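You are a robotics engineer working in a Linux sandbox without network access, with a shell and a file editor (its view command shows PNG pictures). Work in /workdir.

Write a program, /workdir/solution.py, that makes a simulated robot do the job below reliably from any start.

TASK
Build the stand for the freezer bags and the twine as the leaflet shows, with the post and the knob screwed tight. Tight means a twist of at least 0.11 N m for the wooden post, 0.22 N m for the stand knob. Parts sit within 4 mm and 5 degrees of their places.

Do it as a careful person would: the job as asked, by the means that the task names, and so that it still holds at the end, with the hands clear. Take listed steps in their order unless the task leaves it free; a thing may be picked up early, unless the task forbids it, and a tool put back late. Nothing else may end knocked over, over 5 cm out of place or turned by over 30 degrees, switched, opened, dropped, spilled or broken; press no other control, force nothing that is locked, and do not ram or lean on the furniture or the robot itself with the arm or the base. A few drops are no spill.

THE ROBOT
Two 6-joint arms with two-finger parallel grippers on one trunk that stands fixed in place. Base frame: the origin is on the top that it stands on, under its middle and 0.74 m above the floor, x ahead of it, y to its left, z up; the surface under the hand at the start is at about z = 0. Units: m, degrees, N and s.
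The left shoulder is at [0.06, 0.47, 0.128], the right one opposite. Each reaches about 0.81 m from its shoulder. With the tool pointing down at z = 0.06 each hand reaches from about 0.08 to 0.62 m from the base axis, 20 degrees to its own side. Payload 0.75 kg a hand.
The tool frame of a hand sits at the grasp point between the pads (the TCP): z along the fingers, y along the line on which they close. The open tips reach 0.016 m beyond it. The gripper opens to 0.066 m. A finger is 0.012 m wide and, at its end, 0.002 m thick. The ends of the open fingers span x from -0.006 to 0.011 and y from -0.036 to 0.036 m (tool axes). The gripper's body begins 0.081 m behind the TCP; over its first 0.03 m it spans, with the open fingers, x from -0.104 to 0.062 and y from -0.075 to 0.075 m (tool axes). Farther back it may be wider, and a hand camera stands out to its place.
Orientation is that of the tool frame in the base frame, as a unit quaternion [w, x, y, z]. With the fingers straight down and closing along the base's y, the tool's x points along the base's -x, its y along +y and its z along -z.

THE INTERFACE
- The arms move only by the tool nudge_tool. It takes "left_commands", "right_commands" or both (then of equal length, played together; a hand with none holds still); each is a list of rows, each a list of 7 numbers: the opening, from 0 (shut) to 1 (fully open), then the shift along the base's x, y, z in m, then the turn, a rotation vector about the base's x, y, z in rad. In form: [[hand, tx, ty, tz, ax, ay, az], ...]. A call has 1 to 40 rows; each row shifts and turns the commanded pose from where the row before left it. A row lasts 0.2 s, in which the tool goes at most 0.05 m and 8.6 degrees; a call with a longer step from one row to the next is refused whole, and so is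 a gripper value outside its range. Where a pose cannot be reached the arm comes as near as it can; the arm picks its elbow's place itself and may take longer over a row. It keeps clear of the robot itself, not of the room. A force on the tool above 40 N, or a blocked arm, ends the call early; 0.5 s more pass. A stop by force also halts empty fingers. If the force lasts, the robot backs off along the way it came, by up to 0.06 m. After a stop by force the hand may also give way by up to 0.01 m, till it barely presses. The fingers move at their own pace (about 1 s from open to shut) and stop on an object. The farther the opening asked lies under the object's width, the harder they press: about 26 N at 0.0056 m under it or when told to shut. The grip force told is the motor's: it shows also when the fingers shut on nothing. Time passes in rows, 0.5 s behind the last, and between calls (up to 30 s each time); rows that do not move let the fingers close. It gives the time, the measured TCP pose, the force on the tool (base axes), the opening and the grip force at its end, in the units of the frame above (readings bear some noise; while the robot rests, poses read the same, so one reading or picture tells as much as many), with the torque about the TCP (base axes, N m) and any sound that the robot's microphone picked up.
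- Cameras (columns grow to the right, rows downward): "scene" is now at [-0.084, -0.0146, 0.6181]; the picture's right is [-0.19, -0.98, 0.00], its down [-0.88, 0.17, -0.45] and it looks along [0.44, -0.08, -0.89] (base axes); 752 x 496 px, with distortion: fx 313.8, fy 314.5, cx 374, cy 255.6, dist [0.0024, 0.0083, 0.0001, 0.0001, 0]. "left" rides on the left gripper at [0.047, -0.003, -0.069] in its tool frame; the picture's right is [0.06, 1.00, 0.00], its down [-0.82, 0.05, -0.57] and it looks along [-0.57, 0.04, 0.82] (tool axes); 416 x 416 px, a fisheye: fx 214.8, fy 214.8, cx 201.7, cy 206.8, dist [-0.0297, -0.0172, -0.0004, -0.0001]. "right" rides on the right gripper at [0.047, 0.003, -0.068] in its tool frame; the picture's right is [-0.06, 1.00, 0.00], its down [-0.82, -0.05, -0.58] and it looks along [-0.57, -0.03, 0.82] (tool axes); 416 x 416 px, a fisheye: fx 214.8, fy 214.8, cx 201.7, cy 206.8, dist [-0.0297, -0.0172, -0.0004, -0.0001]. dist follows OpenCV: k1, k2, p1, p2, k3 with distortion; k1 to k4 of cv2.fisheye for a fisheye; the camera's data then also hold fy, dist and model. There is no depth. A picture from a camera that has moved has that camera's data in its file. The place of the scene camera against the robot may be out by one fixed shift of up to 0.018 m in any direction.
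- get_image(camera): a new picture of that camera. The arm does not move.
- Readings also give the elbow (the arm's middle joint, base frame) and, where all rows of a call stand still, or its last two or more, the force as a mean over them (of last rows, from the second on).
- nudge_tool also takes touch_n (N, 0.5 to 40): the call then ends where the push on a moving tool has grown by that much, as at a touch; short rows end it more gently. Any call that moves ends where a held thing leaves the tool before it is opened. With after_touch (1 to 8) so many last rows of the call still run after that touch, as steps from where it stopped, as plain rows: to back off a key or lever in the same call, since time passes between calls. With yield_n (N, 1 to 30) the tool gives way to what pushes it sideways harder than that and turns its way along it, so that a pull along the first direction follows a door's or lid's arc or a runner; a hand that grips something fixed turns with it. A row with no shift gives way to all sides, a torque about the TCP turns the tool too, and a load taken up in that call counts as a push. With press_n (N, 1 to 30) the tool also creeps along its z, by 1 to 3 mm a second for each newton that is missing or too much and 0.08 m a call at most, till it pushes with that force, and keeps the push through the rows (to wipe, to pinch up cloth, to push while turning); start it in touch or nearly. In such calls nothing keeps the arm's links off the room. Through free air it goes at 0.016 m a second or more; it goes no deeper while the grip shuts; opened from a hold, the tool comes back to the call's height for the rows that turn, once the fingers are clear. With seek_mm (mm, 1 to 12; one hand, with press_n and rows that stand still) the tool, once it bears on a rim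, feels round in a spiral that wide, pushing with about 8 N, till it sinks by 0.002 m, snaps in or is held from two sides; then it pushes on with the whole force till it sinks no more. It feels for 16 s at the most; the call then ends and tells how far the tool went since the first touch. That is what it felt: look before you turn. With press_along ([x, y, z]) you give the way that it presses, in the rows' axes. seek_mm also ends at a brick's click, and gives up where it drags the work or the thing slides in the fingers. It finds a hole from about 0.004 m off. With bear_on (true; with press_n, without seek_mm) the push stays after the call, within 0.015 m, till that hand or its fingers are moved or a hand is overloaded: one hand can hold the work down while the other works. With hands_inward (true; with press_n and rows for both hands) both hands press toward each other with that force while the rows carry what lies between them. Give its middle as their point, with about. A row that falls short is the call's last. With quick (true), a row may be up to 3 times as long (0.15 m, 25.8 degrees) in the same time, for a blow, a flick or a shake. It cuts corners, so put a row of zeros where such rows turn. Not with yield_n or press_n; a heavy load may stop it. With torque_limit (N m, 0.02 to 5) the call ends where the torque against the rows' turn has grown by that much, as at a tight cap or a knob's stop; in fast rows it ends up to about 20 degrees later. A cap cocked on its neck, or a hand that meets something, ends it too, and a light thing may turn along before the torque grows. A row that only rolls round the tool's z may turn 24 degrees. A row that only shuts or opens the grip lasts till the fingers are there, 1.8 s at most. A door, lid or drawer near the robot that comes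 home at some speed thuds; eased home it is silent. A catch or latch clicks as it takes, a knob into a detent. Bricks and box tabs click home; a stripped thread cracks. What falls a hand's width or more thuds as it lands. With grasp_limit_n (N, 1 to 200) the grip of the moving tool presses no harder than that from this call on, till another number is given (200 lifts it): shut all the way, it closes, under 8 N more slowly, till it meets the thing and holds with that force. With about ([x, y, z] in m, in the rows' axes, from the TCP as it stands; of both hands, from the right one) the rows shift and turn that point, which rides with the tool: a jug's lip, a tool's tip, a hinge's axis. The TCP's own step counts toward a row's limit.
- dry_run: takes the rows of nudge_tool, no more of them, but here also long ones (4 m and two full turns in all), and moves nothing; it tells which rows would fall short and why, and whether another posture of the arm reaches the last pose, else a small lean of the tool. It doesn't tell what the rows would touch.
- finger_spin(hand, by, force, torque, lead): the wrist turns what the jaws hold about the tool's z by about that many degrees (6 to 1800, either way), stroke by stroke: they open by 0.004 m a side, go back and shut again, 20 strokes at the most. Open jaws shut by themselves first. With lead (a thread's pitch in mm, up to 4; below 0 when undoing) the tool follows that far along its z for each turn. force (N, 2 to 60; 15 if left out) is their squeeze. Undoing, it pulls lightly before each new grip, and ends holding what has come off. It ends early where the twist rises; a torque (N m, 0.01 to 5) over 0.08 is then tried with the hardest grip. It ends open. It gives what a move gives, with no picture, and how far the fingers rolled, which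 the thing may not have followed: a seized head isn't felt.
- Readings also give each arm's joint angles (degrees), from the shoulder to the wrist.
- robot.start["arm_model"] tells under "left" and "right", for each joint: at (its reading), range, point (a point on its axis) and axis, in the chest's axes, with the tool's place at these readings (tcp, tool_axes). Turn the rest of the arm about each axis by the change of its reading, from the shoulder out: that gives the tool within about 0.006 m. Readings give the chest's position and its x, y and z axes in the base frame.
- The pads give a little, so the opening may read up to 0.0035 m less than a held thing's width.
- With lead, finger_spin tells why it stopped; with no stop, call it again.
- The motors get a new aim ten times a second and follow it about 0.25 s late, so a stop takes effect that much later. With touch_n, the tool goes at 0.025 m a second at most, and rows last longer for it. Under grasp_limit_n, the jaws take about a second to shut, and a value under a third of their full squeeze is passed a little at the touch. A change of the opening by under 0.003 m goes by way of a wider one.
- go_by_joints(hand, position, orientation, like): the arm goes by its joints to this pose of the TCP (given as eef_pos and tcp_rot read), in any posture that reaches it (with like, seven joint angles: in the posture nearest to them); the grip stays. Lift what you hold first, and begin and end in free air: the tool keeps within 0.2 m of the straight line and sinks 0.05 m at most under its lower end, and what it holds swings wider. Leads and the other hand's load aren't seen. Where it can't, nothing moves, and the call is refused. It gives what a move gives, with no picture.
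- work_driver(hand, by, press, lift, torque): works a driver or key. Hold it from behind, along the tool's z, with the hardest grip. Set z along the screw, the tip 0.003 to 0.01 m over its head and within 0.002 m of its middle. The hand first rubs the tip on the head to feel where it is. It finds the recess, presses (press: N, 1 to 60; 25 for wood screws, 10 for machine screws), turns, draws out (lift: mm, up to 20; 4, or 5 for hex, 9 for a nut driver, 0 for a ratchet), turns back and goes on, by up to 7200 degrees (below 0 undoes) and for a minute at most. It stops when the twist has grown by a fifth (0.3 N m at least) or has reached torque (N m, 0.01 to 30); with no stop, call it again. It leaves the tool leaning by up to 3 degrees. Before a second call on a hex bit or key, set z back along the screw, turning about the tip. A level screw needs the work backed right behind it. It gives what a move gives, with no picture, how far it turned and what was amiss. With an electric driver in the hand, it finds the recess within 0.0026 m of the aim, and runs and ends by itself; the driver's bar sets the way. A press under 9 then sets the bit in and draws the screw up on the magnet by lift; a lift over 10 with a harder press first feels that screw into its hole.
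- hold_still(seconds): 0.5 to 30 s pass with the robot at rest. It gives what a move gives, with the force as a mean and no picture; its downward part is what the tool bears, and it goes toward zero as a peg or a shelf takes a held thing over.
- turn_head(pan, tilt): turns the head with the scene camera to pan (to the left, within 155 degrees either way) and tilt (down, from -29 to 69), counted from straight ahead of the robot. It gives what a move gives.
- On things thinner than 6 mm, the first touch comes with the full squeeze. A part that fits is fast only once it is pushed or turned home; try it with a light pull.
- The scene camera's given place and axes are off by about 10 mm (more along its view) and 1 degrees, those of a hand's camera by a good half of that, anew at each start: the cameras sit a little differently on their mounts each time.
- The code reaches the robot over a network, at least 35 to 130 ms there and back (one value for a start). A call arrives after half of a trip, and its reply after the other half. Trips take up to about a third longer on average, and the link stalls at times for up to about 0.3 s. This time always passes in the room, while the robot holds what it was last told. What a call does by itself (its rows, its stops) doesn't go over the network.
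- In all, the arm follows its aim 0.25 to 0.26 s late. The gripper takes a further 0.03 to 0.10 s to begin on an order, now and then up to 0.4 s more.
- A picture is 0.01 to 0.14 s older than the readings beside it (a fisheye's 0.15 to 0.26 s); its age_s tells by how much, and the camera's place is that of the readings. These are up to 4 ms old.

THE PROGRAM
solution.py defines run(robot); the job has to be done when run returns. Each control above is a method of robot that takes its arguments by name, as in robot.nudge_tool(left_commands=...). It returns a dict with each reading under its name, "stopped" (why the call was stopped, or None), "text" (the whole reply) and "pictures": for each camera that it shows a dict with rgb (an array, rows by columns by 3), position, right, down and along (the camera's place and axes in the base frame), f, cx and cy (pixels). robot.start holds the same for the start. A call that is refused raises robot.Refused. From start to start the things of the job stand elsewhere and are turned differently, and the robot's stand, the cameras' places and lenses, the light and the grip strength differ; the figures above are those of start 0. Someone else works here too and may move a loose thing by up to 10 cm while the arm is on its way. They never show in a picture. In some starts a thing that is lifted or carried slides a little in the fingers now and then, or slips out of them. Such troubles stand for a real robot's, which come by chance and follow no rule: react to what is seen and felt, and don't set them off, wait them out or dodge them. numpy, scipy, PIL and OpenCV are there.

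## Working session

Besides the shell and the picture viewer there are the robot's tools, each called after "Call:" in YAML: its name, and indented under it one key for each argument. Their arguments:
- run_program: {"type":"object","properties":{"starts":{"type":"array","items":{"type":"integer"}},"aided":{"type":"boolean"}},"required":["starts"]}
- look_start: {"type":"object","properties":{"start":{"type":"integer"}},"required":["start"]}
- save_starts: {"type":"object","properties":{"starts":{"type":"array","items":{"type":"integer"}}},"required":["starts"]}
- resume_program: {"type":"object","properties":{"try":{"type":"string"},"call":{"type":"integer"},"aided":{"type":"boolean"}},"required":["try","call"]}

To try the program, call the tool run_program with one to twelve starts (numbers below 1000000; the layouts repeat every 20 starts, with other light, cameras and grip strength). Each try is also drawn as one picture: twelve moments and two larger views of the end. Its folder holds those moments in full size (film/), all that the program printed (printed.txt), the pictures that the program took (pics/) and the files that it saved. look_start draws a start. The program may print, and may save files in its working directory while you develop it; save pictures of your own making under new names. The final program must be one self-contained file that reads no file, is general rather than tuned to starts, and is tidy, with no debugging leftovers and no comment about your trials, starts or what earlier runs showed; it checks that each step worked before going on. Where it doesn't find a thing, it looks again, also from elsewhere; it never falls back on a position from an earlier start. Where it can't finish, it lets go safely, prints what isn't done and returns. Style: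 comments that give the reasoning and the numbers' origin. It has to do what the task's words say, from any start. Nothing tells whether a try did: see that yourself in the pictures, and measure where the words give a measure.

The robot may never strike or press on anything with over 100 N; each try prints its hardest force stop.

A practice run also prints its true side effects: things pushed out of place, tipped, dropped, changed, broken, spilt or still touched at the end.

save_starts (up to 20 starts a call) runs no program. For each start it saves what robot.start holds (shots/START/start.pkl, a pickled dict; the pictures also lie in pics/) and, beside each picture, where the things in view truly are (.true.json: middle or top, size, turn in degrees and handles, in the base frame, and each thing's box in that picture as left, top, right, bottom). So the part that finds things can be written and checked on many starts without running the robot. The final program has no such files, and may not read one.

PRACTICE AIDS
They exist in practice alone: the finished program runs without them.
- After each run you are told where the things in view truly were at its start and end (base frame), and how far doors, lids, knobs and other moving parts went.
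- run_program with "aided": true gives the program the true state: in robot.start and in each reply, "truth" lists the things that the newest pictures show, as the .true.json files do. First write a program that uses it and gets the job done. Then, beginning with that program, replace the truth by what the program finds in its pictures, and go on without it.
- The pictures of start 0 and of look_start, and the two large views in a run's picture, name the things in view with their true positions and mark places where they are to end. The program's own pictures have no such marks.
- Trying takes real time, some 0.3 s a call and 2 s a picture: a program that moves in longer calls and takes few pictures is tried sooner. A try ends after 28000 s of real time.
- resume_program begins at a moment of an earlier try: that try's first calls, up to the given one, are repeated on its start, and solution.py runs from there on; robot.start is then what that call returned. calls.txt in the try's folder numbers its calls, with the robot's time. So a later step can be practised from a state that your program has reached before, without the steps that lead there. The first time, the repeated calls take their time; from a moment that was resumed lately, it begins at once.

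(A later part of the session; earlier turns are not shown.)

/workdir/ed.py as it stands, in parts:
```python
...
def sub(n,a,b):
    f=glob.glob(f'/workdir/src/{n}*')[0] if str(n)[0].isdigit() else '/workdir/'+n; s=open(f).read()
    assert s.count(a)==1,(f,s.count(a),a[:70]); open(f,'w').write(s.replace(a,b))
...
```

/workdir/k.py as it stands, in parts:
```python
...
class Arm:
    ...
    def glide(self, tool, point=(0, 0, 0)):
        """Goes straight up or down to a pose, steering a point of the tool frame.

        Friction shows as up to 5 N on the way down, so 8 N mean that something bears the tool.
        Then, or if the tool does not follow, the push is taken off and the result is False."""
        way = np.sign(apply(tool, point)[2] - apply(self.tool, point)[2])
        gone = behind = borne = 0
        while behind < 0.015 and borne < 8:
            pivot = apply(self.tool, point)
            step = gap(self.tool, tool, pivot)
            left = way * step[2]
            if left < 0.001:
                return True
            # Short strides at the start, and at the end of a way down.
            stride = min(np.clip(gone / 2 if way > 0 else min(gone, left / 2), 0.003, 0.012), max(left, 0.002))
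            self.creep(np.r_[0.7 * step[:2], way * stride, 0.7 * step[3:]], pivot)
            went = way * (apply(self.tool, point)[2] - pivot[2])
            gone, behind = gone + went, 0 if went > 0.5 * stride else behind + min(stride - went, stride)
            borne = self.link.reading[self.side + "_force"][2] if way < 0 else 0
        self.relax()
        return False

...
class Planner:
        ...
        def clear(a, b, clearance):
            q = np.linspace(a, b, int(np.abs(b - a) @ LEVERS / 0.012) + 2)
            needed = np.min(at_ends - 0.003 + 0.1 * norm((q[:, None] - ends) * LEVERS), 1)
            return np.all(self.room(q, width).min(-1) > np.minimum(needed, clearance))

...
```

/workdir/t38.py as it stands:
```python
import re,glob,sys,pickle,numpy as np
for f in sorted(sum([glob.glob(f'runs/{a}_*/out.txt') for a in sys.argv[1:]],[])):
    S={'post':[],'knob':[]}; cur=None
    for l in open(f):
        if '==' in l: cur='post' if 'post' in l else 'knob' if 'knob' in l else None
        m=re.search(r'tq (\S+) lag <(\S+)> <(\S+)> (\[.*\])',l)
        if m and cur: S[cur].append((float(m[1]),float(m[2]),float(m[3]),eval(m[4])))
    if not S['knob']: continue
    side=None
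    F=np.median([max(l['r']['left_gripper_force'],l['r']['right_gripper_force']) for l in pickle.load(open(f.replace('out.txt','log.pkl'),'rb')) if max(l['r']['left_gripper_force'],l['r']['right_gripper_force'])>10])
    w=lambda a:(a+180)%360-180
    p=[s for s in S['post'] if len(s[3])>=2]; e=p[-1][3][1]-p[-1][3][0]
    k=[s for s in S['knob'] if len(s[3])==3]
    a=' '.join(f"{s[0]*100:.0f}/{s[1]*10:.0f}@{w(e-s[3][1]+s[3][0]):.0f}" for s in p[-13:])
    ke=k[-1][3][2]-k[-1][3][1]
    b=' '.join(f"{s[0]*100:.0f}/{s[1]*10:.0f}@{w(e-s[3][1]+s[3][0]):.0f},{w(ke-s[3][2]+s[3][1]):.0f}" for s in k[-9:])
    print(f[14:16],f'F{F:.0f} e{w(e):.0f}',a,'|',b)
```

```bash
cd /workdir && cat ed.py && python3 - <<'E'
from ed import *
sub(70,"""                    return True
        return False
""","""                    return True
            elif len(twists) == 1:
                twists.clear()  # a lone high reading was noise
        return False
""")
E
python3 t38.py 049 | cut -c1-260; cat exp_drop.py
```

```text
import glob
def sub(n,a,b):
    f=glob.glob(f'/workdir/src/{n}*')[0] if str(n)[0].isdigit() else '/workdir/'+n; s=open(f).read()
    assert s.count(a)==1,(f,s.count(a),a[:70]); open(f,'w').write(s.replace(a,b))
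def between(n,a,z,b):
    "replace from the start of a up to (not including) z"
    f=glob.glob(f'/workdir/src/{n}*')[0] if str(n)[0].isdigit() else '/workdir/'+n; s=open(f).read()
    assert s.count(a)==1,(f,s.count(a),a[:70]); i=s.index(a); j=s.index(z,i+1) if z else len(s); open(f,'w').write(s[:i]+b+s[j:])
21 F32 e-122 5/4@-29 13/8@-18 17/7@-15 17/10@-11 22/10@-7 22/11@-3 20/13@1 35/17@1 27/16@1 17/12@1 16/10@0 25/13@0 33/21@0 | 5/0@0,-27 16/8@0,-16 25/10@0,-12 29/13@0,-9 23/10@0,-9 32/14@0,-8 37/18@0,-6 46/24@0,-3 51/29@0,0
22 F33 e160 3/7@-27 15/9@-15 18/13@-12 18/13@-8 21/13@-4 26/15@-1 28/20@0 21/16@0 19/13@0 16/11@0 26/20@0 30/24@0 26/20@0 | 18/15@0,-16 16/14@0,-14 21/17@0,-11 26/18@0,-9 30/22@0,-7 34/26@0,-5 38/27@0,-3 47/32@0,-1 53/34@0,0
22 F33 e147 2/7@-25 12/12@-13 20/14@-10 20/17@-6 20/17@-2 26/17@0 33/23@0 30/20@0 20/16@0 25/19@0 32/24@0 33/24@0 32/22@0 | 6/3@-1,-28 15/8@-1,-16 21/14@-1,-13 25/17@-1,-9 34/22@-1,-6 42/25@-1,-3 46/27@0,-2 46/30@-1,0 54/30@0,0
22 F33 e-69 10/7@-29 12/12@-18 11/12@-14 17/14@-10 24/18@-7 21/16@-7 26/19@-5 25/17@-1 29/25@0 30/25@0 28/18@0 23/14@0 13/14@0 | 2/13@0,-29 5/13@0,-25 8/13@0,-21 12/18@0,-18 16/20@0,-14 17/26@0,-11 33/28@0,-7 38/35@0,-4 52/39@0,0
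22 F25 e148 6/6@-24 16/12@-13 20/11@-9 24/17@-6 20/15@-1 19/15@-1 13/8@-1 13/15@-1 24/19@0 26/19@0 20/17@0 22/15@0 12/11@0 | 28/20@0,-7 5/7@0,-7 32/22@0,-7 42/27@0,-5 47/29@0,-2 45/33@0,-1 45/31@0,0 45/30@0,0 25/17@-1,0
22 F33 e70 2/1@-29 10/8@-18 13/10@-15 22/12@-11 19/15@-8 25/17@-4 28/20@0 24/16@0 20/16@0 16/14@0 23/16@0 37/23@0 32/19@0 | 6/3@0,-42 9/4@0,-30 14/5@0,-19 16/11@0,-15 23/14@0,-11 29/17@0,-8 37/24@0,-4 42/28@0,-2 53/28@0,0
22 F33 e142 6/5@-25 16/12@-14 17/14@-10 20/15@-7 24/16@-3 23/19@-1 14/14@0 19/16@0 28/22@0 33/23@0 28/18@0 19/17@0 17/13@0 | 10/3@0,-29 13/7@0,-25 12/7@0,-21 16/11@0,-17 17/13@0,-14 25/17@0,-10 29/22@0,-7 35/26@0,-3 50/32@0,0
22 F26 e9 3/5@-31 11/8@-19 15/11@-16 16/13@-12 20/14@-8 23/17@-4 21/15@0 24/19@0 17/12@0 12/12@0 18/15@0 26/18@0 26/17@0 | 3/8@-1,-29 6/9@-1,-25 13/8@-1,-21 12/13@-1,-17 22/14@-1,-13 25/19@-1,-10 32/25@-1,-6 42/30@-1,-3 51/37@-1,0
22 F33 e-117 7/9@-27 11/12@-16 12/17@-13 21/18@-9 21/20@-5 20/18@-1 30/26@0 27/23@0 21/17@0 11/8@0 16/16@0 28/19@0 36/25@0 | 6/10@0,-48 6/10@0,-36 10/10@0,-24 20/20@0,-13 20/18@0,-10 30/26@0,-7 38/28@0,-4 47/35@0,-2 50/36@0,0
22 F32 e148 5/6@-18 20/15@-8 23/13@-5 21/13@-2 28/15@0 14/9@0 24/13@0 29/21@0 36/24@0 31/18@0 25/14@0 18/11@0 26/17@0 | 5/5@0,-61 2/8@0,-49 4/4@0,-37 10/6@0,-25 22/17@0,-14 28/19@0,-10 42/23@0,-7 48/31@0,-3 56/38@0,0
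DROP=['post','rod','bag roll','twine spool','yoke','knob']
_ap=Worker.approach
def _drop(s):
    a=s.arm
    if a.load.name in DROP:
        DROP.remove(a.load.name); rnd=np.random.default_rng(int(a.link.reading['t']*10))
        to=unit((s.world.stand.foot-a.tool[:3,3])*FLAT)*rnd.uniform(0,.03)
        s.travel(moved(a.tool,np.r_[to+Z*rnd.uniform(.01,.05),rnd.normal(size=3)*(.3 if a.load.name in('knob','twine spool') else .12)],a.tool[:3,3]))
        a.load=None; a.jaws(FULL_OPENING); raise Trouble('TEST drop')
    return _ap(s)
Worker.approach=_drop
```

```bash
cd /workdir && cat src/10_geometry.py src/20_camera.py
```

```text
"""Builds the stand for the freezer bags and the twine.

In the leaflet's order: the post is screwed onto the base's stud, the two rods go into the sockets
with their points up, the roll and the spool go over the rods, the yoke goes on top, and the knob
is screwed down on it.

The holes leave about 1 mm of play, while the arms' readings are off by up to 30 mm. So all work
is done by eye. Things are found by their colours and placed by fitting their outlines to the
picture's edges. Each camera is set right against the marble base, and anew whenever it sees it.
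A part is measured in the fingers before it is seated, and on the stand afterwards. A step that
fails a check is begun again, with a new look over the table.
"""

import cv2
import numpy as np
from numpy.linalg import inv
from scipy.sparse.csgraph import dijkstra
from scipy.spatial.transform import Rotation

# ---------------------------------------------------------------- geometry
# Poses are 4 x 4 matrices in the robot's base frame; lengths are in m, angles in rad.

X, Y, Z = np.eye(3)
FLAT = np.array([1.0, 1.0, 0.0])
DEG = np.pi / 180


def first(entry):
    return entry[0]


def norm(v):
    return np.linalg.norm(v, axis=-1)


def unit(v):
    v = np.asarray(v, float)
    return v / np.maximum(norm(v), 1e-12)[..., None]


def rot(vector):
    return cv2.Rodrigues(np.asarray(vector, float))[0]


def rotvec(matrix):
    return Rotation.from_matrix(matrix).as_rotvec()


def swing(a, b):
    """The shortest rotation vector that takes the direction a to b."""
    axis = np.cross(a, b)
    return unit(axis) * np.arctan2(norm(axis), np.dot(a, b))


def heading(v):
    return np.arctan2(v[..., 1], v[..., 0])


def pose(position=(0, 0, 0), axes=np.eye(3)):
    """One pose, or a stack of them."""
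    T = np.zeros(np.broadcast_shapes(np.shape(position)[:-1], np.shape(axes)[:-2]) + (4, 4))
    T[..., :3, :3], T[..., :3, 3], T[..., 3, 3] = axes, position, 1
    return T


def spin(axis, angles):
    """Poses that turn about an axis through the origin."""
    K, angles = np.cross(np.eye(3), axis), np.asarray(angles)[..., None, None]
    return pose(axes=np.eye(3) + np.sin(angles) * K + (1 - np.cos(angles)) * (K @ K))


def apply(T, points):
    """Points carried by a pose; by a stack of poses, one set of points for each."""
    origin = T[..., None, :3, 3] if T.ndim > 2 else T[:3, 3]
    return np.asarray(points, float) @ np.swapaxes(T[..., :3, :3], -1, -2) + origin


def shifted(T, shift):
    return pose(T[..., :3, 3] + shift, T[..., :3, :3])


def turned(T, vector, pivot):
    R = rot(vector)
    return pose(pivot - R @ pivot, R) @ T


def moved(T, step, pivot):
    """T turned by step[3:] about the pivot and then shifted by step[:3]."""
    return shifted(turned(T, step[3:], pivot), step[:3])


def gap(A, B, pivot):
    """The step for moved() that takes the pose A to B."""
    D = B @ inv(A)
    return np.r_[apply(D, pivot) - pivot, rotvec(D[:3, :3])]


def grid(*axes):
    return np.stack(np.meshgrid(*axes, indexing="ij"), -1).reshape(-1, len(axes))


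# ---------------------------------------------------------------- kinematics
# Link lengths and ranges as robot.start["arm_model"] gives them. The six joints are waist,
# shoulder, elbow, forearm roll, wrist pitch and wrist roll, all counted as on the right arm.

SHOULDERS = {"left": np.array([0.06, 0.47, 0.128]), "right": np.array([0.06, -0.47, 0.128])}
UPPER_ARM, CRANK = np.hypot(0.3, 0.0596), np.arctan2(0.0596, 0.3)
FOREARM, HAND = 0.3, 0.1997
# The working ranges also stay clear of the stretched elbow and of the straight wrist, where
# small moves of the tool would call for large ones of the joints.
JOINT_LOW = np.array([-170, -70, 36, -150, 15, -165]) * DEG
JOINT_HIGH = np.array([170, 66, 160, 150, 120, 165]) * DEG
JOINT_AXES = np.array([Z, Y, Y, Z, Y, Z])
DOWN = np.diag([-1.0, 1.0, -1.0])


def chain(side, q):
    """The frames of the six joints, each turned by its own angle."""
    waist, shoulder, elbow, twist, pitch, roll = np.moveaxis(q, -1, 0)
    frames = [pose(SHOULDERS[side]) @ spin(Z, waist)]
    for link in (spin(Y, shoulder + CRANK), pose(Z * UPPER_ARM) @ spin(Y, elbow - CRANK),
                 pose(Z * FOREARM) @ spin(Z, twist), spin(Y, pitch), spin(Z, roll) @ pose(Z * HAND)):
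        frames.append(frames[-1] @ link)
    return frames


def forward(side, q):
    return chain(side, q)[-1]


def joints(side, T):
    """Joint angles for tool poses, elbow up. Out of reach gives the stretched arm."""
    w = T[..., :3, 3] - HAND * T[..., :3, 2] - SHOULDERS[side]
    bend = np.arccos(np.clip((norm(w) ** 2 - UPPER_ARM**2 - FOREARM**2) / (2 * UPPER_ARM * FOREARM), -1, 1))
    lift = np.arctan2(FOREARM * np.sin(bend), UPPER_ARM + FOREARM * np.cos(bend))
    waist, shoulder, elbow = heading(w), np.arctan2(norm(w[..., :2]), w[..., 2]) - lift - CRANK, bend + CRANK
    M = spin(Y, -shoulder - elbow) @ spin(Z, -waist) @ T
    return np.stack([waist, shoulder, elbow, heading(M[..., 2]), np.arccos(np.clip(M[..., 2, 2], -1, 1)),
                     np.arctan2(M[..., 2, 1], -M[..., 2, 0])], -1)


def aimed(bearing, lean, roll):
    """Tool axes: fingers down, leaned so that they point toward the bearing, then rolled."""
    return rot(Z * bearing) @ rot(-Y * lean) @ DOWN @ rot(Z * roll)


# ---------------------------------------------------------------- pictures


def sample(image, pixels):
    """The image's values at pixel positions of any array shape."""
    flat = np.asarray(pixels, np.float32).reshape(-1, 2)
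    count = len(flat)
    padded = np.pad(flat, ((0, -count % 256 if count else 256), (0, 0))).reshape(-1, 256, 2)
    values = cv2.remap(image, padded, None, cv2.INTER_CUBIC, borderMode=cv2.BORDER_REPLICATE)
    return values.reshape(-1, *image.shape[2:])[:count].reshape(pixels.shape[:-1] + image.shape[2:])


class View:
    """A picture with its lens and the camera's pose (axes: right, down, along)."""

    def __init__(self, picture):
        self.rgb = cv2.GaussianBlur(picture["rgb"].astype(np.float32), (0, 0), 0.6)
        axes = np.array([picture["right"], picture["down"], picture["along"]], float).T
        self.pose = pose(picture["position"], rot(rotvec(axes)))
        self.focal = np.array([picture["f"], picture["fy"]])
        self.centre = np.array([picture["cx"], picture["cy"]])
        self.dist = np.array(picture["dist"], float)
        self.fisheye = picture["model"] == "fisheye"
        # Pixels that show nothing of the room: the border, a fisheye's black corners (its
        # image circle has a radius of 230 px) and, set by the arm, the fingers.
        self.blind = np.ones(self.rgb.shape[:2], np.float32)
        self.blind[3:-3, 3:-3] = 0
        if self.fisheye:
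            self.blind[norm(self.pixels() - self.centre) > 222] = 1
        self.softened = {}
        self.earlier = None  # the first view that was taken from the same place

    def soft(self, blur):
        """The logarithm of the blurred picture, in which a contrast is the same in any light."""
        if blur not in self.softened:
            self.softened[blur] = np.log(cv2.GaussianBlur(self.rgb, (0, 0), blur / 2) + 6)
        return self.softened[blur]

    def likeness(self, colour):
        """For each pixel, how well (0 to 1) it suits a colour.

        A colour is a range each of lightness, redness and blueness. All three are counted from
        the grey table's, which takes out the lamp's and the camera's cast."""
        table = self.project(grid(np.arange(0, 0.5, 0.02), np.arange(-0.45, 0.45, 0.02), [0]))
        table = np.vstack([table[self.shows(table)], self.centre])
        red, green, blue = cv2.split(self.soft(1) - np.median(sample(self.soft(1), table), 0))
        likeness = 1
        for value, (low, high), fade in zip(((red + green + blue) / 3, red - green, blue - green),
                                            colour, (0.25, 0.07, 0.08)):
            likeness = likeness * np.clip(1 - np.maximum(low - value, value - high) / fade, 0, 1)
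        return likeness.astype(np.float32)

    def streaks(self):
        """The same for a lying rod, which mirrors the ceiling: a thin, light streak, and rather a new one."""
        now, then = self.soft(1).min(2), (self.earlier or self).soft(1).min(2)
        thin = np.clip(cv2.morphologyEx(now, cv2.MORPH_TOPHAT, np.ones((11, 11))) / 0.12, 0, 1)
        return thin * np.clip(0.55 + 3 * (now - then), 0.55, 1)

    @property
    def eye(self):
        return self.pose[:3, 3]

    def pixels(self):
        return np.moveaxis(np.indices(self.blind.shape)[::-1], 0, -1).astype(float)

    def project(self, points):
        x, y, z = np.moveaxis((np.asarray(points, float) - self.eye) @ self.pose[:3, :3], -1, 0)
        k = self.dist
        if self.fisheye:
            r = np.hypot(x, y) + 1e-12
            angle = np.minimum(np.arctan2(r, z), 1.5)
            scale = angle * np.polyval([*k[::-1], 1], angle**2) / r
            u, v = x * scale, y * scale
        else:
            z = np.maximum(z, 0.3 * np.hypot(x, y))
            a, b = x / z, y / z
            r2 = a * a + b * b
            scale = np.polyval([k[4], k[1], k[0], 1], r2)
            u = a * scale + 2 * k[2] * a * b + k[3] * (r2 + 2 * a * a)
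            v = b * scale + 2 * k[3] * a * b + k[2] * (r2 + 2 * b * b)
        return np.stack([u, v], -1) * self.focal + self.centre

    def rays(self, pixels):
        d = (np.asarray(pixels, float) - self.centre) / self.focal
        if self.fisheye:
            angle = r = norm(d)[..., None]
            for _ in range(8):
                angle = np.minimum(r / np.polyval([*self.dist[::-1], 1], angle**2), 1.5)
            local = np.concatenate([unit(d) * np.sin(angle), np.cos(angle)], -1)
        else:
            d = cv2.undistortPoints(d.reshape(-1, 1, 2), np.eye(3), self.dist).reshape(d.shape)
            local = unit(np.concatenate([d, np.ones_like(d[..., :1])], -1))
        return local @ self.pose[:3, :3].T

    def shows(self, pixels):
        return sample(self.blind, pixels) < 0.5

    def cover(self, balls):
        """Marks spheres (x, y, z, radius) that stand before the camera as blind."""
        for ball in balls[(balls[:, :3] - self.eye) @ self.pose[:3, 2] > 2 * balls[:, 3]]:
            skin = self.project(ball[:3] + ball[3] * unit(grid(*[[-1, 0, 1]] * 3)))
            cv2.fillConvexPoly(self.blind, cv2.convexHull(skin.astype(np.int32)), 1)

    def trace(self, outline):
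        """An outline in the picture: its pixels and the unit normals that point outward."""
        points, along, outward = np.moveaxis(outline, -2, 0)[:3]
        pixels = self.project(points)
        normals = unit(self.project(points + 1e-4 * along) - pixels)[..., ::-1] * [-1, 1]
        side = np.sum((self.project(points + 1e-4 * outward) - pixels) * normals, -1)
        return pixels, normals * np.where(side < 0, -1, 1)[..., None]

    def edges(self, pixels, normals, contrast, reach):
        """The likeliest edge within reach (px) along each normal: its offset and a weight.

        contrast is the direction in RGB in which the inside differs from the outside, or
        zero where any change of colour counts."""
        steps = np.arange(-reach - 1, reach + 1.1, 0.5)
        line = pixels[:, None] + steps[:, None] * normals[:, None]
        beside = normals[:, None, ::-1] * [-1, 1]
        profile = sum(sample(self.rgb, line + k * beside) for k in (-1, 0, 1)) / 3
        change = profile[:, :-2] - profile[:, 2:]
        slope = np.where(contrast.any(1)[:, None],
                         np.maximum(np.sum(change * contrast[:, None], -1), 0), norm(change))
        before, here, after = slope[:, :-2], slope[:, 1:-1], slope[:, 2:]
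        steps = steps[2:-2]
        merit = ((here > before) & (here >= after)) * np.sqrt(here) * np.exp(-(steps / reach) ** 2 / 2)
        best = np.arange(len(pixels)), merit.argmax(1)
        bend = np.maximum(2 * here[best] - before[best] - after[best], 1e-6)
        offsets = steps[best[1]] + np.clip((after[best] - before[best]) / bend / 4, -0.25, 0.25)
        # Grain makes slopes of 2 to 3 grey levels a pixel; from 8 on an edge counts fully.
        weights = np.clip((here[best] - 2.5) / 5.5, 0, 1) * (merit[best] > 0)
        return offsets, weights * self.shows(pixels + offsets[:, None] * normals)


# An outline is an array (n, 4, 3): for each of its samples the point, the direction along the
# edge, a direction out of the thing, and the expected contrast (see View.edges).

ANY, DARKER, LESS_BLUE = np.zeros(3), unit([-1, -1, -1]), -Z


def line(a, b, count, outward, contrast=ANY):
    a, b = np.asarray(a, float), np.asarray(b, float)
    points = a + (b - a) * (np.arange(count)[:, None] + 0.5) / count
    return np.stack(np.broadcast_arrays(points, unit(b - a), outward, contrast), 1)


def arc(centre, radius, count, middle=0.0, half=np.pi, contrast=ANY):
    angles = middle + half * ((2 * np.arange(count) + 1) / count - 1)
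    outward = np.stack([np.cos(angles), np.sin(angles), 0 * angles], 1)
    return np.stack(np.broadcast_arrays(centre + radius * outward, np.cross(Z, outward), outward, contrast), 1)


def placed(T, outline):
    """An outline taken from a thing's own frame to the pose T, or to each of a stack."""
    result = np.broadcast_to(outline, T.shape[:-2] + outline.shape).copy()
    result[..., :3, :] = outline[:, :3] @ np.swapaxes(T[..., None, :3, :3], -1, -2)
    result[..., 0, :] += T[..., None, :3, 3]
    return result


def in_sight(eye, points, screens):
    """Which points none of the screening things hides, or nearly hides, from the eye."""
    shares = np.linspace(0.05, 0.99, 70)[:, None]
    rays = eye + (points - eye) * shares[..., None]
    slack = np.minimum(0.01 * shares, 0.25 * (1 - shares)) * norm(points - eye)
    seen = np.ones(len(points), bool)
    for thing in screens:
        seen &= (thing.distance(rays) > slack).all(0)
    return seen


def doubt(shifts, turns, axes=np.eye(3)):
    """The covariance of a step (see moved), from its spreads along and about the given axes."""
    frame = np.kron(np.eye(2), axes)
    return frame @ np.diag(np.r_[np.ones(3) * shifts, np.ones(3) * turns] ** 2 + 1e-12) @ frame.T


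class Fit:
    """The pose at which a shape's outline lies on the picture's edges.

    covariance says how far the guess may be off, as a step about the pivot. support is the
    share of the visible outline that met an edge, count the number of such samples, and
    information the inverse covariance of what the picture alone says."""

    def __init__(self, view, shape, guess, covariance, pivot=None, screens=(), reach=5, step=np.zeros(6)):
        pivot = guess[:3, 3] if pivot is None else pivot
        self.prior, self.step, self.pose = inv(covariance), step.copy(), moved(guess, step, pivot)
        swell = 0
        for index, reach in enumerate(np.r_[np.geomspace(reach, 2, 4), 2]):
            if index % 3 == 0:
                whole = shape.outline(apply(inv(self.pose), view.eye))
                own = whole[in_sight(view.eye, apply(self.pose, whole[:, 0]), screens)]
            outline = placed(self.pose, own)
            points = outline[:, 0]
            pixels, normals = view.trace(outline)
            visible = view.shows(pixels)
            offsets, weights = view.edges(pixels, normals, outline[:, 3], reach)
            weights = weights * visible
            slopes = np.stack([np.sum((view.project(points + 1e-5 * axis) - pixels) * normals, 1) / 1e-5
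                               for axis in (X, Y, Z)], 1)
            # Single edges are good to 0.2 px, but neighbours err together: count 0.55 px, and
            # for edges close to the camera the 0.25 mm to which the shapes are known.
            noise = np.hypot(0.55, 0.00025 * norm(slopes))
            slopes = np.hstack([slopes, np.cross(points - pivot - self.step[:3], slopes)])
            for _ in range(4):
                misses = offsets - np.sum((view.project(apply(self.pose, own[:, 0])) - pixels) * normals, 1)
                trust = weights / (1 + (1.8 * (misses - swell) / (noise * reach)) ** 2) ** 2 / noise**2
                # Glare and blur swell or shrink the whole outline by about 0.7 px, which must
                # not be taken for nearness.
                shares = trust / (trust.sum() + 1 / 0.7**2)
                swell, pull = shares @ misses, (slopes - shares @ slopes).T * trust
                self.information = pull @ slopes
                self.step += np.linalg.solve(self.information + self.prior, pull @ misses - self.prior @ self.step)
                self.pose = moved(guess, self.step, pivot)
        self.count = np.sum(weights * (np.abs(misses - np.clip(swell, -0.7, 0.7)) < 1.7 * noise))
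        self.visible = visible.sum()
        # A scrap of outline proves little, so at least 40 % of the whole counts as visible.
        self.support = self.count / max(self.visible, 0.4 * len(whole), 1)

    def merit(self):
        """The support, less what it took to get there from the guess."""
        return self.support - 0.004 * self.step @ self.prior @ self.step


def edge_merit(view, outlines, blur):
    """How well outlines (..., n, 4, 3) lie on edges when a few pixels (blur) don't matter."""
    image = view.soft(blur)
    pixels, normals = view.trace(outlines)
    change = sample(image, pixels - blur * normals) - sample(image, pixels + blur * normals)
    contrast = outlines[..., 3, :]
    step = np.where(contrast.any(-1), np.sum(change * contrast, -1), norm(change))
    # Capped, so that the whole outline counts for more than a few hard edges.
    return np.mean(np.clip(step / 0.5, -0.5, 1) * view.shows(pixels), -1)


def search(view, shape, guess, covariance, screens=(), pivot=None):
    """A Fit whose guess may be many pixels off: it starts from the best of a cloud of poses."""
    pivot = guess[:3, 3] if pivot is None else pivot
    outline = placed(guess, shape.outline(apply(inv(guess), view.eye)))
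    outline = outline[in_sight(view.eye, outline[:, 0], screens)]
    outline = placed(pose(-pivot), outline[::1 + len(outline) // 70])
    random, root = np.random.default_rng(0), np.linalg.cholesky(covariance)
    cloud = np.zeros((1, 6))
    for scatter, count, blur in ((1.2, 1500, 5), (0.35, 40, 3), (0.12, 30, 2)) if len(outline) else ():
        cloud = np.vstack([cloud, (cloud + scatter * random.normal(size=(count, *cloud.shape))).reshape(-1, 6)])
        steps = cloud @ root.T
        poses = pose(pivot + steps[:, :3], Rotation.from_rotvec(steps[:, 3:]).as_matrix())
        merit = edge_merit(view, placed(poses, outline), blur) - 0.002 * norm(cloud) ** 2
        cloud = cloud[np.argsort(-merit)[:15]]
    # The guess itself is tried too, also with a short reach, lest a harder edge nearby draw it off.
    starts = (5, np.zeros(6)), (3, np.zeros(6)), (5, root @ cloud[0])
    return max((Fit(view, shape, guess, covariance, pivot, screens, *start) for start in starts), key=Fit.merit)


def triangulate(views, shape, guess, covariance, screens):
    """A search through several views in turn, each narrowing the next one's doubt. Gives their fits."""
    fits = []
    for view in views:
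        fit = search(view, shape, guess, covariance, screens, apply(guess, Z * shape.height / 2))
        # From one view to the next, the camera's place is good to about 1 mm.
        guess, covariance = fit.pose, inv(fit.prior + fit.information / 4) + doubt(0.001, 0.3 * DEG)
        fits.append(fit)
    return fits
```

```bash
cd /workdir && cat src/30_shapes.py src/35_hand.py
```

```text
# ---------------------------------------------------------------- shapes
# A shape's frame sits in the middle of its underside, z up. Each gives the distance of points
# to it, and its outline as seen from an eye.


def solid(*beyond):
    """The distance to a solid, from how far a point lies beyond each pair of its faces."""
    return np.sqrt(sum(np.maximum(b, 0) ** 2 for b in beyond)) + np.minimum(np.max(beyond, 0), 0)


class Round:
    """A turned part, given by the corners (radius, height; in mm) of its profile from the foot up.

    It may have bores (their radii at the foot and the top), and stripes (heights at which its side
    changes colour)."""

    def __init__(self, *corners, bores=(0, 0), stripes=()):
        self.corners = np.array(corners) / 1000
        self.radius, self.height = self.corners.max(0)
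        self.width = 2 * self.radius
        self.body = self.corners[self.corners[:, 0] > 0.35 * self.radius, 1].max()  # its height without a stud
        self.bores, self.stripes = np.array(bores) / 1000, np.array(stripes) / 1000

    def distance(self, p):
        r, z = np.hypot(p[..., 0], p[..., 1]), p[..., 2]
        return np.min([solid(r - radius, np.abs(z - height / 2) - height / 2)
                       for radius, height in ((self.radius, self.body), self.corners[-1])], 0)

    def outline(self, eye):
        radii, heights = self.corners.T
        # Each face of the profile shows within an angle to either side of the eye's bearing.
        outward, upward = np.diff(np.r_[0, radii, 0]), np.r_[0, np.diff(heights), 0]
        beside = np.r_[0, radii] + outward * (eye[2] - np.r_[heights[0], heights]) / (upward + 1e-9)
        shown = np.arccos(np.clip(beside / (norm(eye[:2]) + 1e-9), -1, 1))
        slopes = np.arctan2(upward, outward)
        pieces = [arc(Z * height, bore, 14 * (bore > 0 and shows), contrast=DARKER)
                  for bore, height, shows in zip(self.bores, (0, self.height), (eye[2] < 0, eye[2] > self.height))]
        for sign in (-1, 1):
            # The outline runs along a face where that turns away, and from face to face along a rim.
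            for k, (radius, height) in enumerate(self.corners):
                if 0.3 < shown[k] < np.pi - 0.3:
                    side = rot(Z * sign * shown[k])[:, 0]
                    ends = side * radii[k - 1] + Z * heights[k - 1], side * radius + Z * height
                    pieces.append(line(*ends, int(np.sqrt(upward[k] / 0.0003)), side))
                # A hollow corner, as at the root of a stud, shows where both its faces do.
                near, far = sorted(shown[k:k + 2]) if slopes[k + 1] > slopes[k] else (0, shown[k:k + 2].min())
                half, middle = (far - near) / 2, sign * (far + near) / 2
                pieces.append(arc(Z * height, radius, round(half * (3 + radius / 0.003)), middle, half))
        for height in self.stripes:
            half = 0.8 * np.arccos(self.radius / max(norm(eye[:2]), self.radius))
            pieces.append(arc(Z * height, self.radius, int(8 * half), 0, half))
        return placed(spin(Z, heading(eye)), np.concatenate(pieces))

    def balls(self):
        """Spheres (x, y, z, radius) that fill it: a row along its axis, or rings if it is stout."""
        size = min(self.radius, 0.008)
        ring = arc(0 * Z, self.radius - size, 8 if self.radius > size else 1)[:, 0]
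        heights = np.linspace(size, self.height - size, int(self.height / 0.012) + 1)
        return np.array([[x, y, z, size] for z in heights for x, y, _ in ring])


class Slab:
    """A flat block, long along its x, with holes (x, radius) on its middle line."""

    def __init__(self, length, width, height, holes=(), hole_contrast=DARKER):
        self.length, self.width, self.height = length, width, height
        self.holes, self.hole_contrast = holes, hole_contrast

    def distance(self, p):
        return solid(np.abs(p[..., 0]) - self.length / 2, np.abs(p[..., 1]) - self.width / 2,
                     np.abs(p[..., 2] - self.height / 2) - self.height / 2)

    def sides(self):
        """For each side: its outward direction, its foot's middle and half its straight span."""
        half = np.array([self.length, self.width, 0]) / 2
        return [(side, side * half, along * (0.95 * half - 0.003))
                for side, along in ((X, Y), (-X, Y), (Y, X), (-Y, X))]

    def outline(self, eye):
        pieces = [arc(X * x + Z * self.height, radius, 16, contrast=self.hole_contrast)
                  for x, radius in self.holes]
        for side, foot, span in self.sides():
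            top = foot + Z * self.height
            # A side face that shows as a sliver (0.3 to 4 px) blurs its two edges into one.
            face = norm(np.cross(unit(np.cross(foot - eye, span)), unit(np.cross(top - eye, span))))
            face *= np.sign((eye - foot) @ side)
            for middle in [top] if face < 0.0015 else [top, foot] if face > 0.018 else []:
                pieces.append(line(middle - span, middle + span, int(norm(span) / 0.0027), side))
        return np.concatenate(pieces)

    def balls(self):
        size = self.height / 2
        return grid(np.linspace(-1, 1, 15) * (self.length / 2 - size),
                    np.linspace(-1, 1, 3) * (self.width / 2 - size), [size], [size])


class Tray(Slab):
    """A floor with a low rim, of which only the upper edge shows well."""

    FLOOR, RIM = 0.004, 0.01

    def distance(self, p):
        beyond = np.maximum(np.abs(p[..., 0]) - self.length / 2, np.abs(p[..., 1]) - self.width / 2)
        return np.minimum(solid(beyond, p[..., 2] - self.FLOOR),
                          solid(np.abs(beyond + 0.003) - 0.003, p[..., 2] - self.height))

    def outline(self, eye):
        return np.concatenate([line(foot + Z * self.height - span, foot + Z * self.height + span, 24, side)
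                               for side, foot, span in self.sides()])


class Balls:
    """Spheres, as rows of x, y, z and radius."""

    def __init__(self, rows):
        self.rows = np.array(rows, float)

    def distance(self, p):
        centres = self.rows[:, :3]
        squares = norm(p)[..., None] ** 2 - 2 * p @ centres.T + norm(centres) ** 2
        return np.min(np.sqrt(np.abs(squares)) - self.rows[:, 3], -1)


class Thing:
    """A shape at a pose."""

    def __init__(self, shape, T):
        self.shape, self.pose = shape, T

    @property
    def foot(self):
        return self.pose[:3, 3]

    def distance(self, points):
        return self.shape.distance(apply(inv(self.pose), points))


class Group:
    """Things fixed to each other. The first ones give the outline; the others only take up room."""

    def __init__(self, outlined, others=()):
        self.outlined, self.others = list(outlined), list(others)

    def distance(self, p):
        return np.min([member.distance(p) for member in self.outlined + self.others], 0)

    def outline(self, eye):
        pieces = []
        for member in self.outlined:
            outline = placed(member.pose, member.shape.outline(apply(inv(member.pose), eye)))
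            rest = [other for other in self.outlined + self.others if other is not member]
            pieces.append(outline[in_sight(eye, outline[:, 0], rest)])
        return np.concatenate(pieces)


# ---------------------------------------------------------------- the kit
# Sizes are measured in close pictures. Colours are ranges for View.likeness.

SOCKET_X, SOCKET_FLOOR, BASE_TOP = 0.064, 0.006, 0.026
MARBLE = Slab(0.216, 0.104, 0.024, [(-SOCKET_X, 0.0086), (SOCKET_X, 0.0086)], LESS_BLUE)
YOKE = Slab(0.168, 0.036, 0.010, [(-SOCKET_X, 0.006), (0, 0.005), (SOCKET_X, 0.006)])
STUD = Round((4, 0), (4, 40))
POST = Round((12, 0), (12, 140), (4, 140), (4, 162))
ROD = Round((5, 0), (5, 167), (2, 177))
ROLL = Round((21.8, 1), (23.5, 3), (23.5, 127), (21.8, 129), (10, 130), bores=(8.8, 8.8), stripes=(44, 86))
SPOOL = Round((22, 2), (25.3, 5), (25.3, 95), (22, 98), (10, 100), bores=(8.7, 8.7))
KNOB = Round((17.2, 0), (17, 24), bores=(4.5, 0))

# The rack is part of its tray; the post and the two rods stand in it at these places.
RACK_PLACES = np.array([[0.056, 0.04, Tray.FLOOR], [-0.004, 0.04, Tray.FLOOR], [-0.058, 0.04, Tray.FLOOR]])
RACK = Slab(0.178, 0.051, 0.03, list(zip(RACK_PLACES[:, 0], (0.0127, 0.0057, 0.0057))))
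POST_TRAY = Group([Thing(Tray(0.198, 0.188, Tray.RIM), pose()), Thing(RACK, pose([0, 0.04, Tray.FLOOR]))])
# The refill tray has two pegs, 43 mm from its rim, and two bars that bear the yoke.
PEG, PEG_PLACES, PEG_GAP, BAR_TOP = Round((6, 0), (6, 20)), grid([-0.05, 0.05], [0.04], [0]), 0.043, 0.016
REFILL_TRAY = Group([Thing(Tray(0.21, 0.19, Tray.RIM), pose())],
                    [Thing(PEG, pose(place)) for place in PEG_PLACES]
                    + [Thing(Slab(0.01, 0.05, BAR_TOP), pose([x, -0.05, 0])) for x in (-0.035, 0.035)])
# An A3 board that leans back by 28 degrees, and the prop behind it. Its frame is at its lower edge.
BOARD = spin(X, 62 * DEG) @ pose([0, 0.1485, -Tray.FLOOR])
LEAFLET = Group([Thing(Tray(0.42, 0.297, Tray.FLOOR), BOARD)], [Thing(Slab(0.42, 0.08, 0.2), pose(Y * 0.155))])
PRINTED_KNOBS = [-0.058, -0.054, Tray.FLOOR], [-0.021, -0.001, Tray.FLOOR]

WHITE = (0.25, 2), (-0.08, 0.08), (-0.1, 0.08)
PAPER = (-0.4, 2), (-0.04, 0.08), (-0.1, 0.06)
GREY = (-0.7, 0.3), (-0.08, 0.08), (-0.06, 0.1)
BLACK = (-3, -0.38), (-0.11, 0.08), (-0.06, 0.12)
WOOD = (-0.9, 0.3), (0.24, 0.5), (-0.7, -0.25)
TWINE = (-0.7, 0.35), (0.1, 0.23), (-0.5, -0.2)
BEIGE = (-0.3, 0.6), (0.04, 0.17), (-0.33, -0.14)
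BLUE = (-0.7, 0.7), (-0.8, -0.22), (0.1, 0.6)
GREEN = (-0.9, 0.2), (-0.5, -0.15), (-0.3, -0.06)
STEEL = None  # has no colour of its own


# ---------------------------------------------------------------- the hand

FULL_OPENING, FINGERTIP = 0.066, 0.016
# Spheres (x, y, z, radius; tool frame) that cover one finger, with y counted from its pad ...
FINGER_BALLS = np.array([(3, 1, 12, 4), (-1, 3, 3, 5), (5, 3, 3, 5), (-4, 6, -7, 7), (7, 6, -7, 7),
                         (-7, 10, -20, 9), (9, 10, -20, 9), (-11, 15, -35, 12), (11, 15, -35, 12),
                         (-13, 18, -52, 15), (13, 18, -52, 15), (-9, 18, -72, 15), (9, 18, -72, 15)]) / 1000
# ... and the rest of the hand: the fingers' rail, the camera, the body, its motor and the wrist.
HAND_BALLS = np.array([*grid([-9, 9], range(-63, 64, 21), [-94], [16]), (51, 0, -87, 12), (32, 0, -90, 8),
                       (-15, 0, -115, 34), (-62, 0, -128, 22), (-97, -12, -120, 24), (-97, 12, -120, 24),
                       (0, 0, -160, 42), (0, 0, -200, 40)]) / 1000
LINK_BALLS = grid([0], [0], np.linspace(0, 0.27, 7), [0.042])

# The cameras' nominal places in the tool frame, from the robot's description.
MOUNTS = {"left": pose([0.0471, -0.0028, -0.068], rot([-0.4899, -0.4618, 1.4603])),
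          "right": pose([0.047, 0.0028, -0.0677], rot([-0.4691, -0.498, 1.575]))}


class Fingers:
    """Both fingers at an opening, in the tool frame."""

    # Straight edges of one finger, triangulated from hand-camera pictures: both ends in mm
    # (y from the pad), the number of samples, and the side on which the room shows.
    EDGES = [((6.1, 0.1, 16.1), (-0.5, 0.0, 16.0), 4, Z),
             ((-2.89, 0.28, 13.25), (-23.41, 5.93, -44.77), 24, -X),
             ((17.55, 22.82, -31.84), (8.73, 2.97, 12.77), 20, Z),
             ((8.81, 5.85, -38.9), (9.42, 7.95, -45.5), 6, -X),
             ((13.77, 6.95, -47.69), (18.67, 7.56, -52.94), 8, -Z),
             ((17.58, 7.82, -55.82), (8.04, 7.62, -55.91), 8, Z),
             ((-18.51, 7.49, -57.55), (-19.04, 7.71, -61.97), 4, -X)]
    # Corners of a hull round that finger, in the same frame.
    HULL = [(8, -0.5, 17), (-2, -0.5, 17), (8, 3, 17), (-28, 6, -57), (-20, 6, -80),
            (27, 6, -52), (27, 6, -80), (24, 34, -47), (24, 34, -80)]

    def __init__(self, width):
        self.width = width

    def both(self, millimetres):
        points = np.array(millimetres) / 1000 + Y * self.width / 2
        return points, points * [1, -1, 1]

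    def outline(self, eye=None):
        return np.concatenate([line(*ends, count, outward, DARKER)
                               for a, b, count, outward in self.EDGES for ends in self.both([a, b])])

    def hide(self, view, tool):
        """Marks the fingers as blind in their camera's view."""
        for corners in self.both(self.HULL):
            between = corners[:, None, None] + (corners - corners[:, None])[:, :, None] * np.linspace(0, 1, 5)[:, None]
            hull = cv2.convexHull(view.project(apply(tool, between.reshape(-1, 3))).astype(np.int32))
            cv2.fillConvexPoly(view.blind, hull, 1)
            cv2.polylines(view.blind, [hull], True, 1, 5)


def find_mount(view, side, width):
    """Where the camera truly sits on the tool (up to 13 mm off), from the open fingers."""
    view.pose = MOUNTS[side]
    fingers = Fingers(width)
    shifts = grid(*[np.arange(-0.016, 0.0161, 0.002)] * 3)
    outlines = np.repeat(fingers.outline()[None, ::2], len(shifts), 0)
    outlines[:, :, 0] += shifts[:, None]
    guess = pose(shifts[edge_merit(view, outlines, 4).argmax()])
    fit = Fit(view, fingers, guess, doubt(0.005, 0.6 * DEG), pivot=view.eye, reach=10)
    return fit.support, inv(fit.pose) @ MOUNTS[side]
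```

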